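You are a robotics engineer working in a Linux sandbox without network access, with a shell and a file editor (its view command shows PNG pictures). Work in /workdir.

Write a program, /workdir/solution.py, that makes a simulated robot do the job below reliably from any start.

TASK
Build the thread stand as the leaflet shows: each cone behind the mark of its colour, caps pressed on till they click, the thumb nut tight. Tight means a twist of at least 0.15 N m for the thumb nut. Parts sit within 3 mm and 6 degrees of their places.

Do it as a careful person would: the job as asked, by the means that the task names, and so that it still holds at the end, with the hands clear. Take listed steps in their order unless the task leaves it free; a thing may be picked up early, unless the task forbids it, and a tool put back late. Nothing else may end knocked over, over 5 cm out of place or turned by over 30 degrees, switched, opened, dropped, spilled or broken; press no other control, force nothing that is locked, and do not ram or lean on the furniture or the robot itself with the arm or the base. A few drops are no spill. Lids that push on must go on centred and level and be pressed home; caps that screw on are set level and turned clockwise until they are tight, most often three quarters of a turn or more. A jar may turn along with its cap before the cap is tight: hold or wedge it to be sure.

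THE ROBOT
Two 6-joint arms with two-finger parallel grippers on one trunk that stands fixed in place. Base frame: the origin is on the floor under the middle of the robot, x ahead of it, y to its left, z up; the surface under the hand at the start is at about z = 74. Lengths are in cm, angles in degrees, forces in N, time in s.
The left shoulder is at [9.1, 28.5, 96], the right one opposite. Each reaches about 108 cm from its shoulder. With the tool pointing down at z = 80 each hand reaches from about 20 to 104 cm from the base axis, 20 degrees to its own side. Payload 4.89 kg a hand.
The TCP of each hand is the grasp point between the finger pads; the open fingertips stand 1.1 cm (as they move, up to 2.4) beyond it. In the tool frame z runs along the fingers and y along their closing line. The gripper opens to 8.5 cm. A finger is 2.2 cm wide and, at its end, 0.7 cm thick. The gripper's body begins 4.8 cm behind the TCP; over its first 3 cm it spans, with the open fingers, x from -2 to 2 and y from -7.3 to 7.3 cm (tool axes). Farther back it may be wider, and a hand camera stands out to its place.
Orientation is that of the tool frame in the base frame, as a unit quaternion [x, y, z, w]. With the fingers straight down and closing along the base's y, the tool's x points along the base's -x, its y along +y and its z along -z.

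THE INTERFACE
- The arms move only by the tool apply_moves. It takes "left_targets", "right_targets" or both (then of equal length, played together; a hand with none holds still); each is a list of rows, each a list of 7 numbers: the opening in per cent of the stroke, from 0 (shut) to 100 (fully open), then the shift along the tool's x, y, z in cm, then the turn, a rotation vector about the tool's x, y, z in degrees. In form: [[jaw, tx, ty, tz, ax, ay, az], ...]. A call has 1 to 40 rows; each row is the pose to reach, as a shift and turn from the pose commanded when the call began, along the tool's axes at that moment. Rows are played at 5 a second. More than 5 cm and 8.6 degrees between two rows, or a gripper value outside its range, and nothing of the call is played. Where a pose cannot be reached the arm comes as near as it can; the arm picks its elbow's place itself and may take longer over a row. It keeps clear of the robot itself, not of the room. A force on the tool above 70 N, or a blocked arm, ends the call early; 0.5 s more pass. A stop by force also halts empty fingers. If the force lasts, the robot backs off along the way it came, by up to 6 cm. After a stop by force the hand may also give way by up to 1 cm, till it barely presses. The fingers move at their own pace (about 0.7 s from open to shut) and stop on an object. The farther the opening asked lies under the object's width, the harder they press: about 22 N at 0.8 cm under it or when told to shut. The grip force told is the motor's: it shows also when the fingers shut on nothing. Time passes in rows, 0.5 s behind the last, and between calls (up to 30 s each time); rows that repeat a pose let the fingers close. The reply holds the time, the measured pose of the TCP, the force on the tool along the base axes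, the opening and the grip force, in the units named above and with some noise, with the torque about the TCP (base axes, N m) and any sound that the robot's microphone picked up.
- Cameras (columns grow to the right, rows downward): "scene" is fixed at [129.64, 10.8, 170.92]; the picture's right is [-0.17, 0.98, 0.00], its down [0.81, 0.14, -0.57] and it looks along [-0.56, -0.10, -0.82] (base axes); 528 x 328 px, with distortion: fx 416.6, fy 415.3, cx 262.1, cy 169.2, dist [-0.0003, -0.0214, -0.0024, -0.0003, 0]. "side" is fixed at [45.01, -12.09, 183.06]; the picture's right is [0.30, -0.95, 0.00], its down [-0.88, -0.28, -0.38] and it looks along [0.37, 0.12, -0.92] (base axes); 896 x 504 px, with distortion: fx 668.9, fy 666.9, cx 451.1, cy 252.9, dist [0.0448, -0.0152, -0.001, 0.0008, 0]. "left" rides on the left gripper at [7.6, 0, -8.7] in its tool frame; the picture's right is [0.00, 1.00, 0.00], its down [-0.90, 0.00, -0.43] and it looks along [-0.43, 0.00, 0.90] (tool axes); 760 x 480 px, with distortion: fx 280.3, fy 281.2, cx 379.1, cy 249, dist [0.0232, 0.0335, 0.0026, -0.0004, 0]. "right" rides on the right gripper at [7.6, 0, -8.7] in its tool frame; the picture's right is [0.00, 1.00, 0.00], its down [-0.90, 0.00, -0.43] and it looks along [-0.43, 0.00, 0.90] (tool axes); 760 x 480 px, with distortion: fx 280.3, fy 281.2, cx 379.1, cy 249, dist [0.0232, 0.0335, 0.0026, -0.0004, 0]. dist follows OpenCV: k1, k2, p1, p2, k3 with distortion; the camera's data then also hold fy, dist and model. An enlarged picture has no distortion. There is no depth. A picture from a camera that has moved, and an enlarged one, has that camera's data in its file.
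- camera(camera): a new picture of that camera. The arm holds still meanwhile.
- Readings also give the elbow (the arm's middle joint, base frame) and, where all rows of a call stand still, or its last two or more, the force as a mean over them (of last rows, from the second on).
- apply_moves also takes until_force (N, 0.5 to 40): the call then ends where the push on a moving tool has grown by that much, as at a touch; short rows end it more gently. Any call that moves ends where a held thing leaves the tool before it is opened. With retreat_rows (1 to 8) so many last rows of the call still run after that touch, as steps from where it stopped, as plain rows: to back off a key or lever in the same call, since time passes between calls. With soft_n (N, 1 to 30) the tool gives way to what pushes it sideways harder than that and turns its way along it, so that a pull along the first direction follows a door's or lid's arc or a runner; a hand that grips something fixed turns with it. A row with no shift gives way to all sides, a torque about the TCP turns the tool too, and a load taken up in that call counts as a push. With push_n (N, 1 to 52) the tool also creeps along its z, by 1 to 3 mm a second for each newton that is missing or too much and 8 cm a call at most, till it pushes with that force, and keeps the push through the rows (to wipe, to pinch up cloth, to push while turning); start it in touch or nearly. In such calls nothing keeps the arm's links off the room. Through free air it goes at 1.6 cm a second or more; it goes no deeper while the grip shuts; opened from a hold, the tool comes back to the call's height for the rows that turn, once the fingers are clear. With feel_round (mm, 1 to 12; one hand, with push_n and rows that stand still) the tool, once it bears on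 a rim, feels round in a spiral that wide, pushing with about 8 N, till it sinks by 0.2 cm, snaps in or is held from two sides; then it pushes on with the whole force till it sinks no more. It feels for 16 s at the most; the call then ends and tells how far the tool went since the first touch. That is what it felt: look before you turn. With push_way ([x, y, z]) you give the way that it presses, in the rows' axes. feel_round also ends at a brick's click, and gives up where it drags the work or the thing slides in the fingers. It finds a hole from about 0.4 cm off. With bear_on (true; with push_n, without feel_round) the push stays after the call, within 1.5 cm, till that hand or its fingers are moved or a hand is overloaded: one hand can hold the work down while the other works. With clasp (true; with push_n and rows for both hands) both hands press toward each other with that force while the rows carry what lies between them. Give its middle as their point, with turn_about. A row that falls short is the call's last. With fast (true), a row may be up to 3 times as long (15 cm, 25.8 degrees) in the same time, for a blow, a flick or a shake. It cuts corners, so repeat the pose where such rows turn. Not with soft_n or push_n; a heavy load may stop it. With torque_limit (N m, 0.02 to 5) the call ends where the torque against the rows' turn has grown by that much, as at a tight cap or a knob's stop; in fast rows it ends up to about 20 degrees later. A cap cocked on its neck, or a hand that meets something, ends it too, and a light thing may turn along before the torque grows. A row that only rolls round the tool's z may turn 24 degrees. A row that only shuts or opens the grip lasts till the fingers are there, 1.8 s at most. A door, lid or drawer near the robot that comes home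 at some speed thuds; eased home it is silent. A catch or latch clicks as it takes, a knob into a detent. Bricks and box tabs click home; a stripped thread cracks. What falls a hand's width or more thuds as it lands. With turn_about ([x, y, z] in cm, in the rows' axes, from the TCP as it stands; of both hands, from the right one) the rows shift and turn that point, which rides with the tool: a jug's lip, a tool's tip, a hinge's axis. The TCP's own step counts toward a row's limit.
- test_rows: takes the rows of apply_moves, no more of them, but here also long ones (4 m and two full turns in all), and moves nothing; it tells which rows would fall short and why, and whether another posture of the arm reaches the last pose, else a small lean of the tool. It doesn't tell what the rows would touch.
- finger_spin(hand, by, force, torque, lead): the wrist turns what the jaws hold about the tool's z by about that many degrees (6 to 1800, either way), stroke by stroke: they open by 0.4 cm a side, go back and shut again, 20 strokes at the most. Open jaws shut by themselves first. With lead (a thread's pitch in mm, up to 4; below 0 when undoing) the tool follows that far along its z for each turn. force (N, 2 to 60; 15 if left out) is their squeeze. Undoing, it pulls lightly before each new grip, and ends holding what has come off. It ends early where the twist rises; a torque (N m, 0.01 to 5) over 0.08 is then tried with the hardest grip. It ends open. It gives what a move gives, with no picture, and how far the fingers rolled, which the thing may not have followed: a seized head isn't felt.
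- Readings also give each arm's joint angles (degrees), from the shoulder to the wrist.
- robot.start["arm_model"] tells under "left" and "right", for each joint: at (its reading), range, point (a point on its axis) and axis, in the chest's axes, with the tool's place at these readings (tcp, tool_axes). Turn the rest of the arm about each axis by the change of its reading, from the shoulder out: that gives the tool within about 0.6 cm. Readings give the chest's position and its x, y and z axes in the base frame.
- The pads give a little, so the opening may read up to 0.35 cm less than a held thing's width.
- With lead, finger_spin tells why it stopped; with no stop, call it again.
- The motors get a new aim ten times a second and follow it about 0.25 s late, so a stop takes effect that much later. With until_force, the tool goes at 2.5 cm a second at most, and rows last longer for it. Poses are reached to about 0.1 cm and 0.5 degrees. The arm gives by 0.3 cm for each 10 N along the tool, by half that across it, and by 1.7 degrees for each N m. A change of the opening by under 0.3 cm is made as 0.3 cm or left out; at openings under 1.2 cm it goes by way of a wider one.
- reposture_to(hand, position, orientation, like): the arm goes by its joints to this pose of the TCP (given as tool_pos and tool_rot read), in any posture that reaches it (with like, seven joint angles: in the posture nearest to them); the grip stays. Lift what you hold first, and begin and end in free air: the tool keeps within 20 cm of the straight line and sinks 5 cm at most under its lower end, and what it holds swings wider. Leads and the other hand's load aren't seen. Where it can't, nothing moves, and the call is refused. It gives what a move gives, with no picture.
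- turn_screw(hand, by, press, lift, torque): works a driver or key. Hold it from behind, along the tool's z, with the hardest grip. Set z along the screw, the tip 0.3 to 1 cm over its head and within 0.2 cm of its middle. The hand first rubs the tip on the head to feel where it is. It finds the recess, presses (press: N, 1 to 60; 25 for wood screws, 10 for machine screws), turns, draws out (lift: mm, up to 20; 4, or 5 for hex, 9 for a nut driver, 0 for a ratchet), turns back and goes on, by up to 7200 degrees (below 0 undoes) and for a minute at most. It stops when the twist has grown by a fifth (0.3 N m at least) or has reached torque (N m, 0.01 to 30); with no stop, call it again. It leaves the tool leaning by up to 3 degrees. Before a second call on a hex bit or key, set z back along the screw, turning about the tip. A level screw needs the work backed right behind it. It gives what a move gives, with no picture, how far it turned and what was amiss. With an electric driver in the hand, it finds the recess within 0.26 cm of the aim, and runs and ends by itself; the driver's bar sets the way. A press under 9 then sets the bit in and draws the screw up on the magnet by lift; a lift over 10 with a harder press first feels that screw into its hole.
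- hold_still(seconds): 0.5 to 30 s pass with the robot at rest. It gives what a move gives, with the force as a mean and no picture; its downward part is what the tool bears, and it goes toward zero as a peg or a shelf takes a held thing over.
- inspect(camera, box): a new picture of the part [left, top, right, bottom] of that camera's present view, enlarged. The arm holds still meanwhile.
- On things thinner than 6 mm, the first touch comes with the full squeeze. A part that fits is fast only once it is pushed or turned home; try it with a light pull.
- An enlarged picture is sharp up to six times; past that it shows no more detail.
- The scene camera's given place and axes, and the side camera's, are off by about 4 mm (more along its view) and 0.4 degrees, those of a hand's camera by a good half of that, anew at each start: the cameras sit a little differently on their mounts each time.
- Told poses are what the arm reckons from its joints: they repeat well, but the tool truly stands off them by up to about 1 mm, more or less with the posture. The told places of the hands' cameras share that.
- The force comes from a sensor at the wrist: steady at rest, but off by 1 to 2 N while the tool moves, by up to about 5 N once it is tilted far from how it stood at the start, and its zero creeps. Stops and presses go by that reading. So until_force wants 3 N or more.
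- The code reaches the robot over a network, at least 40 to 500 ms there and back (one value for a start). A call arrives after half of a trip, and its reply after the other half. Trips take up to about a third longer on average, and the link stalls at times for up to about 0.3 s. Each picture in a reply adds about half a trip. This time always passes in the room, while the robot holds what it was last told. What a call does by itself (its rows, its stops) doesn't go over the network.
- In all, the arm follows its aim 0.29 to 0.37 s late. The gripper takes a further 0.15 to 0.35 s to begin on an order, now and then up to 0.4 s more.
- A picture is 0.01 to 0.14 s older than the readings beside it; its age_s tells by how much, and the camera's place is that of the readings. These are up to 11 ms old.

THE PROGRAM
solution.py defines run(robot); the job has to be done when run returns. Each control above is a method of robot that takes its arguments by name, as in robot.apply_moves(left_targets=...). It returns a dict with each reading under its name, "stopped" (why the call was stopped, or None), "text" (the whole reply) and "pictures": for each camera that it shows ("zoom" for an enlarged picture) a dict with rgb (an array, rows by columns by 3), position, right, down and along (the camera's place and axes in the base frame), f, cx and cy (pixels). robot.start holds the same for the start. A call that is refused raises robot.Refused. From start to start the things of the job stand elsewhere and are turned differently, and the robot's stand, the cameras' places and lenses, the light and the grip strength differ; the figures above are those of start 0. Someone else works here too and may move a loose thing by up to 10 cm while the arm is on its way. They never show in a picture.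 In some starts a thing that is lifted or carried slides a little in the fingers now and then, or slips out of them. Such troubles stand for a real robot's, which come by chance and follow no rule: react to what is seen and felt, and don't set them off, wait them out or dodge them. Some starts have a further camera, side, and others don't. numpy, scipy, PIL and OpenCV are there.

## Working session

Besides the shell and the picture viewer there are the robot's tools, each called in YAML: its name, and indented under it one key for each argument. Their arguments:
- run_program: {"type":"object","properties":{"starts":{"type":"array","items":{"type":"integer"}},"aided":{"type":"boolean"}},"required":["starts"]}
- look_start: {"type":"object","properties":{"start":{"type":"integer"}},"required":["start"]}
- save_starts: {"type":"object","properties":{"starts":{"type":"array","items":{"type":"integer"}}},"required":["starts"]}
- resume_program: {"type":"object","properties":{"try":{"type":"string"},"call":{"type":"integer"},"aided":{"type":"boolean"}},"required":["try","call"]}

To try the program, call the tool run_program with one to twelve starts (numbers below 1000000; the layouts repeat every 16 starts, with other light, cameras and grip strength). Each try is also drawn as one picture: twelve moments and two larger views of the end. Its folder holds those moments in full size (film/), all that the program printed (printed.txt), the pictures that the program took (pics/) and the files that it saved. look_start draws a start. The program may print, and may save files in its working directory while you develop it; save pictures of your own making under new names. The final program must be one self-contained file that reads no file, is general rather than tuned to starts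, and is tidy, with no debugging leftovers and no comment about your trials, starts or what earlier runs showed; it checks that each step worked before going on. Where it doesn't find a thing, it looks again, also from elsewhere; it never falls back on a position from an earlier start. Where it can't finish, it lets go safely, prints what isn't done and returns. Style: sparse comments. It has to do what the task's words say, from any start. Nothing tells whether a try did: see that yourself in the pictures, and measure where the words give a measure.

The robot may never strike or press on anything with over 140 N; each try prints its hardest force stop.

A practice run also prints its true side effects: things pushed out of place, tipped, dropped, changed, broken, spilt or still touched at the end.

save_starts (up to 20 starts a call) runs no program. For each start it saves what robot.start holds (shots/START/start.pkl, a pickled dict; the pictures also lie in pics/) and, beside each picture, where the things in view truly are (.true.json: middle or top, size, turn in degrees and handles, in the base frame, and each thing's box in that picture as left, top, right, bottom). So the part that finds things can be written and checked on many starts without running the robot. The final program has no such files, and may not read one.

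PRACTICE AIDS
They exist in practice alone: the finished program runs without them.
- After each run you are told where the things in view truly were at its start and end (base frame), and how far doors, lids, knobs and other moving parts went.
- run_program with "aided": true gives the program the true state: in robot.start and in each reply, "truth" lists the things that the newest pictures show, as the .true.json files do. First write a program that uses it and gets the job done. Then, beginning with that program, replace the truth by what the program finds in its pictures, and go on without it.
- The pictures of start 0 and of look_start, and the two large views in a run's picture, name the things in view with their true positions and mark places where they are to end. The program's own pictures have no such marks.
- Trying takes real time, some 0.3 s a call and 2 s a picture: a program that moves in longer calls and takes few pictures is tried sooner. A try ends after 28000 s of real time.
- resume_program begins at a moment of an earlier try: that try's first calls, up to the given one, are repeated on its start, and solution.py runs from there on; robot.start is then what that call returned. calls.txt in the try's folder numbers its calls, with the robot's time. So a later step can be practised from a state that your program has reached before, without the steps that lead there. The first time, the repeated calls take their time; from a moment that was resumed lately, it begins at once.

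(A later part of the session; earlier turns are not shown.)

View /workdir/o3.png

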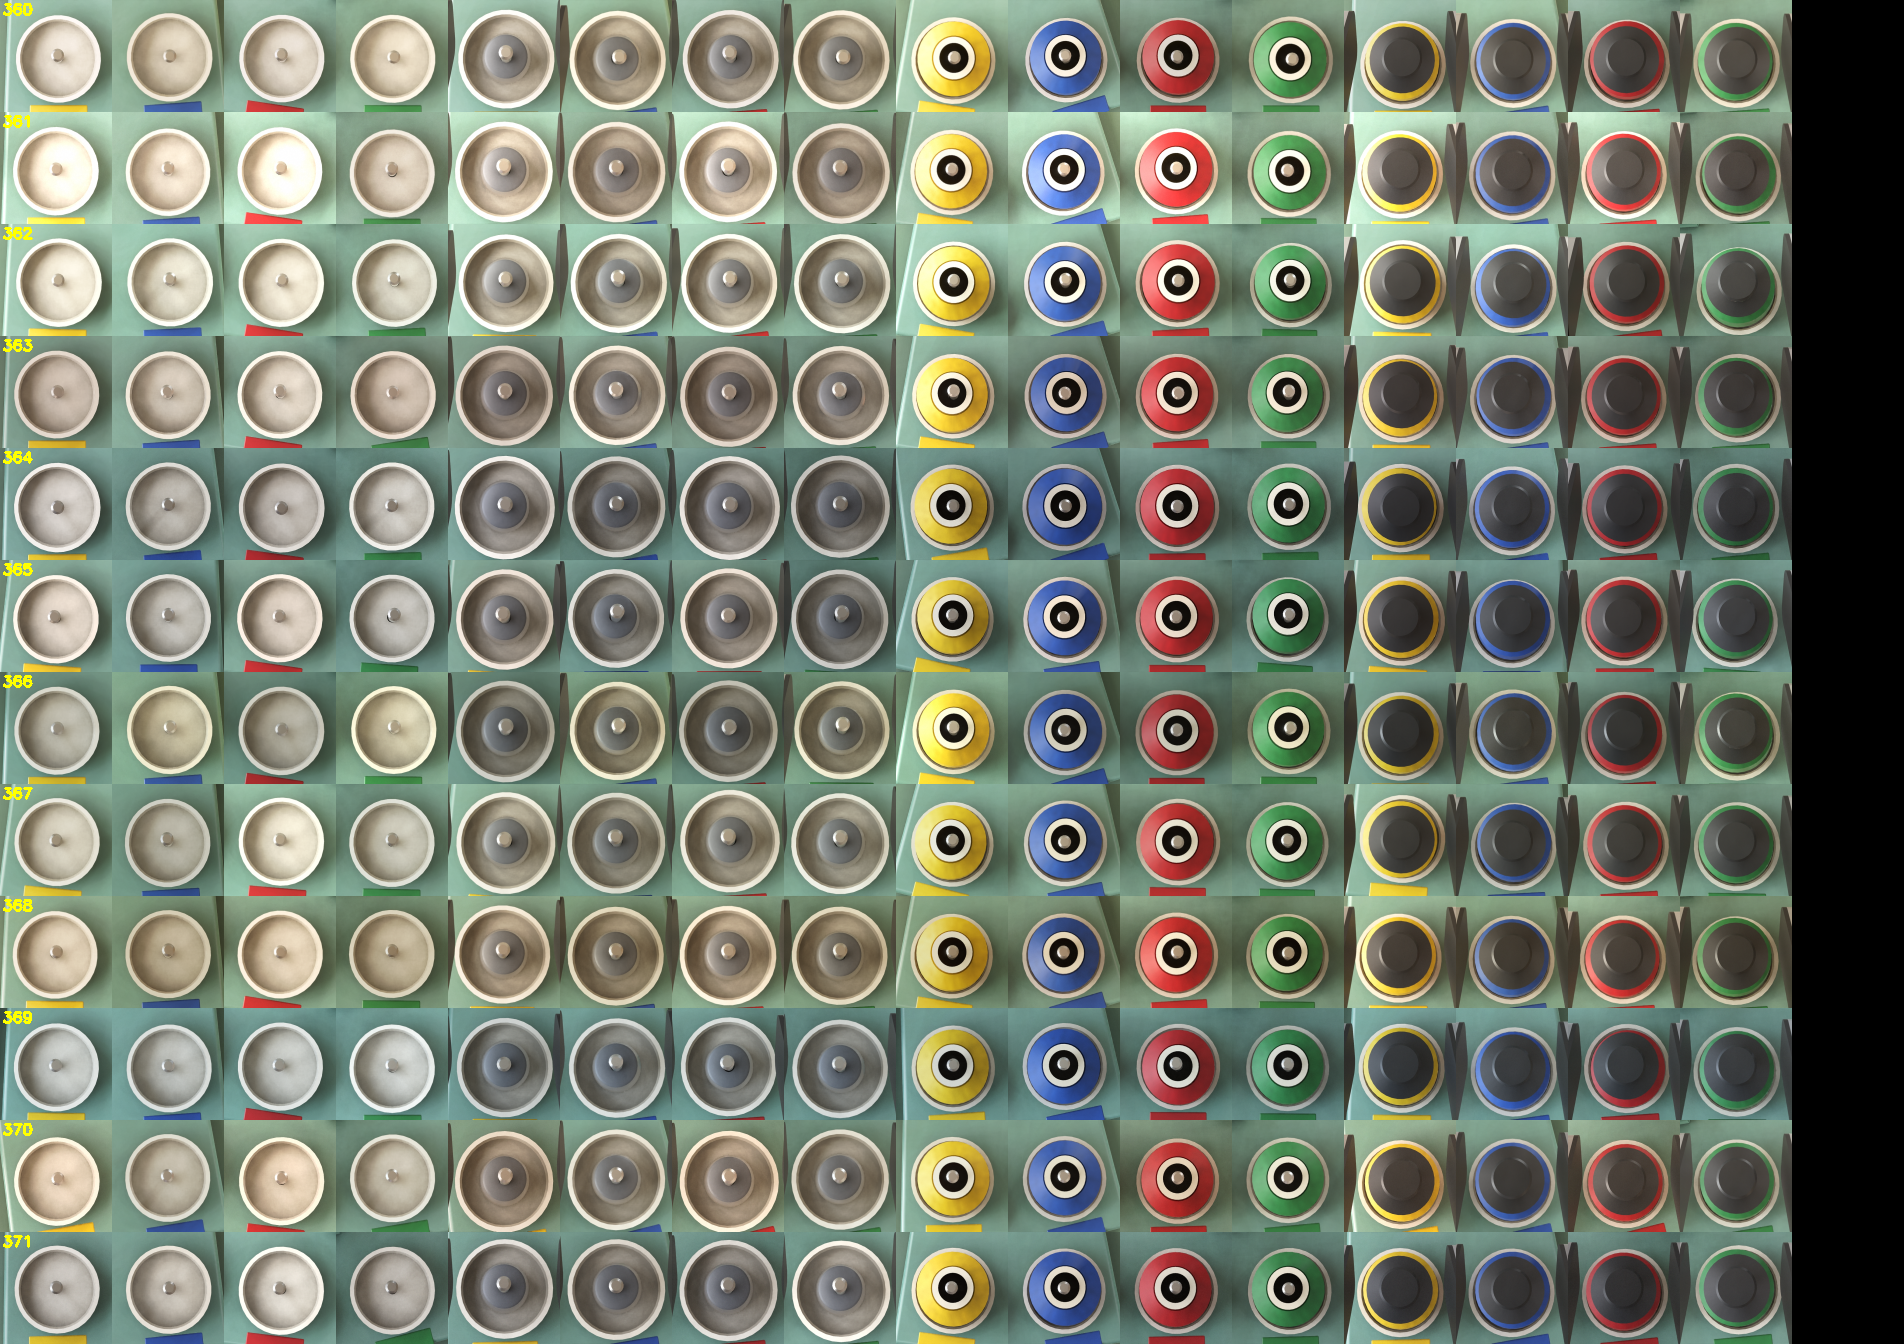

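View /workdir/o.png

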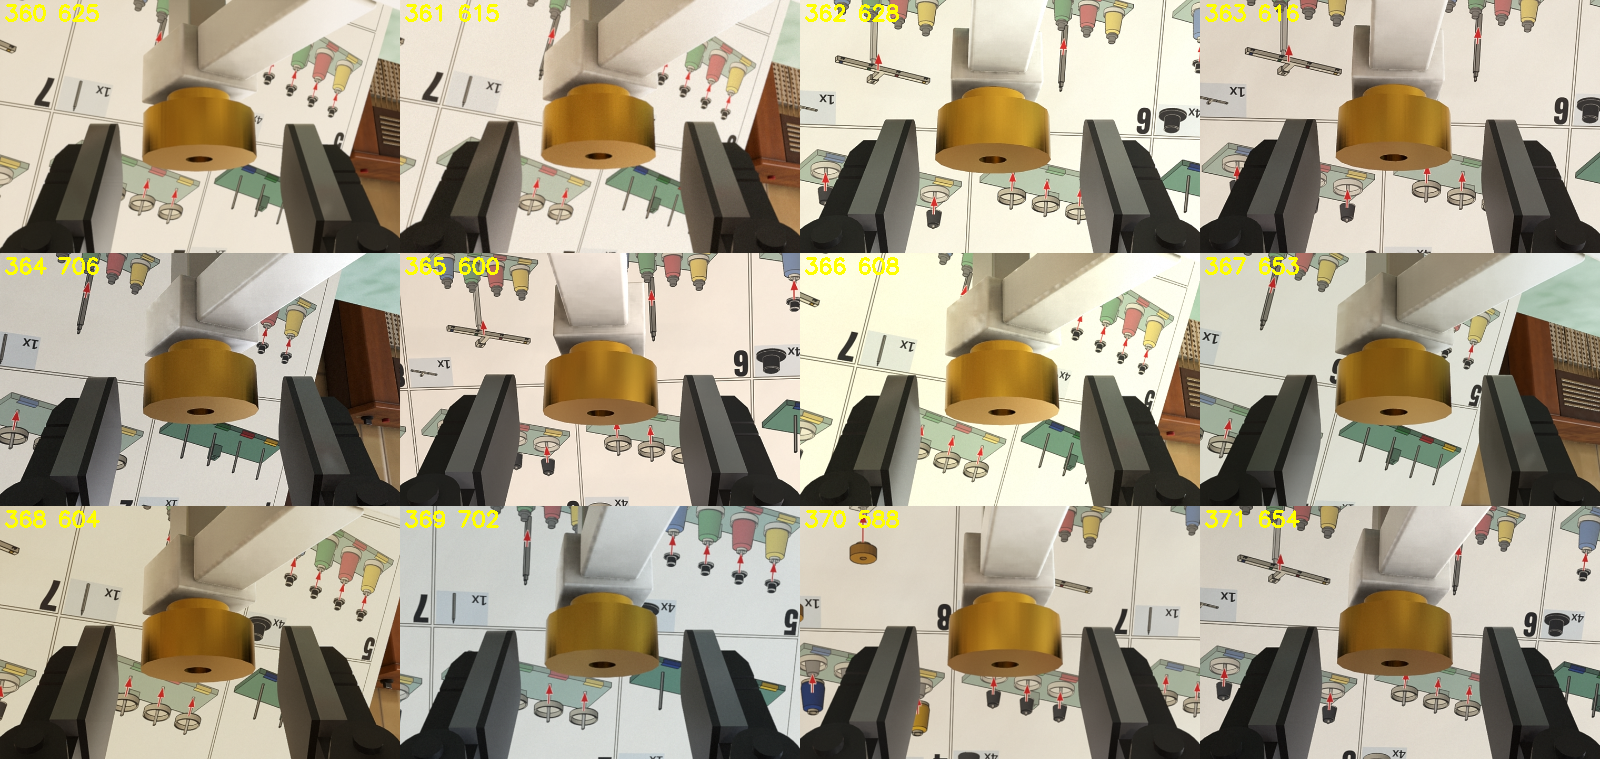

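View /workdir/o2.png

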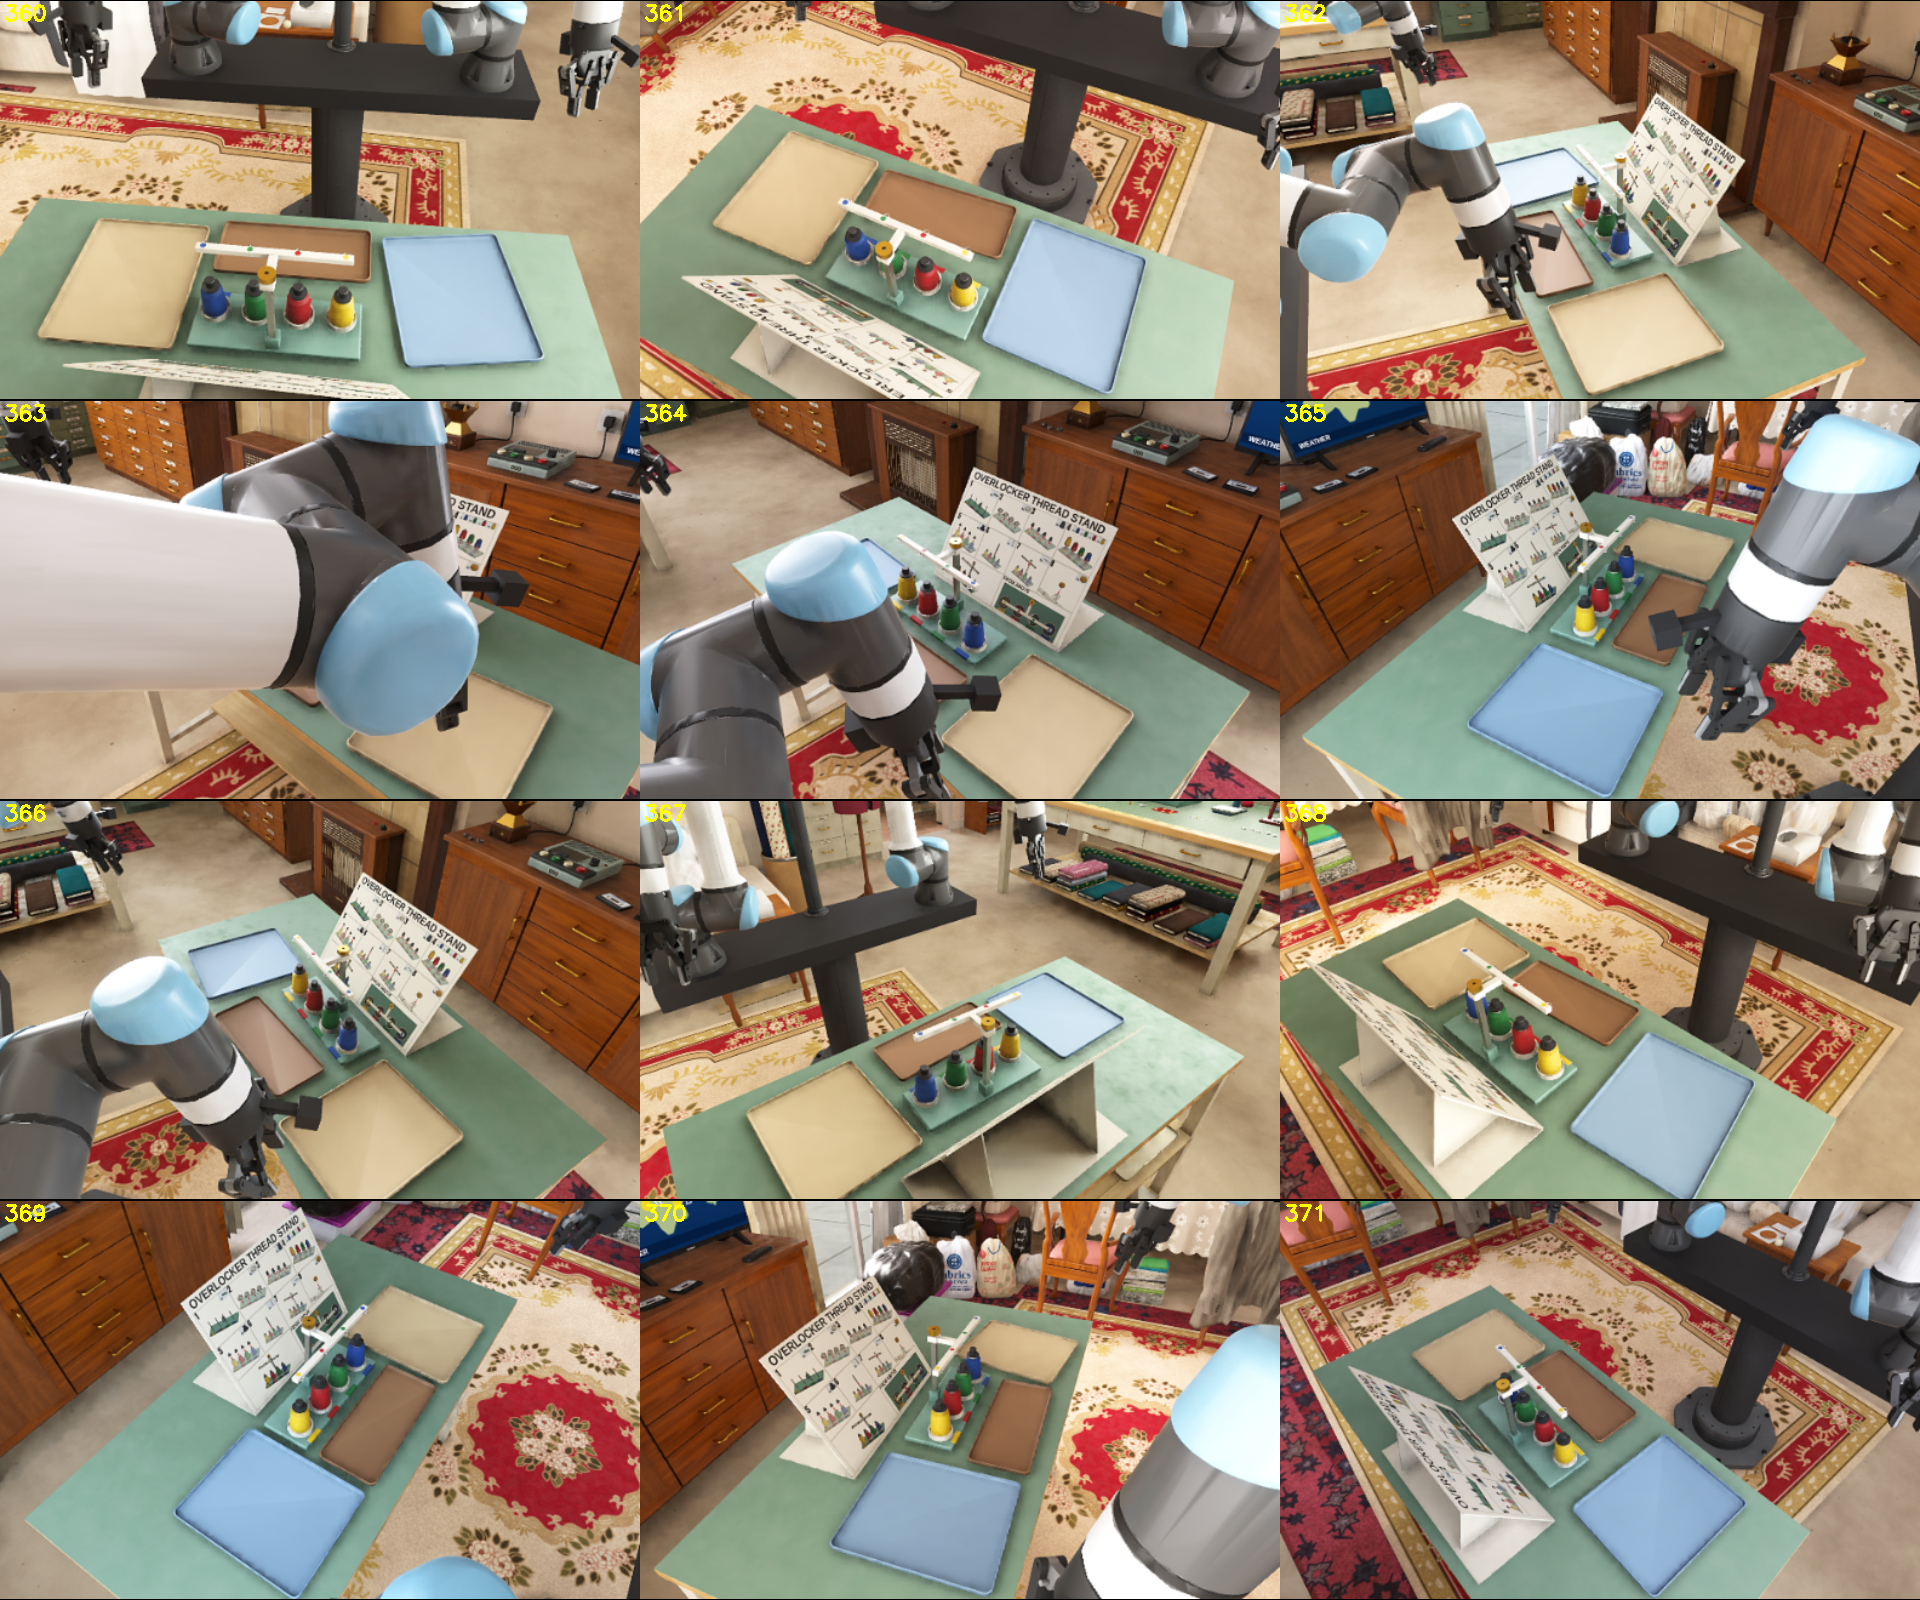

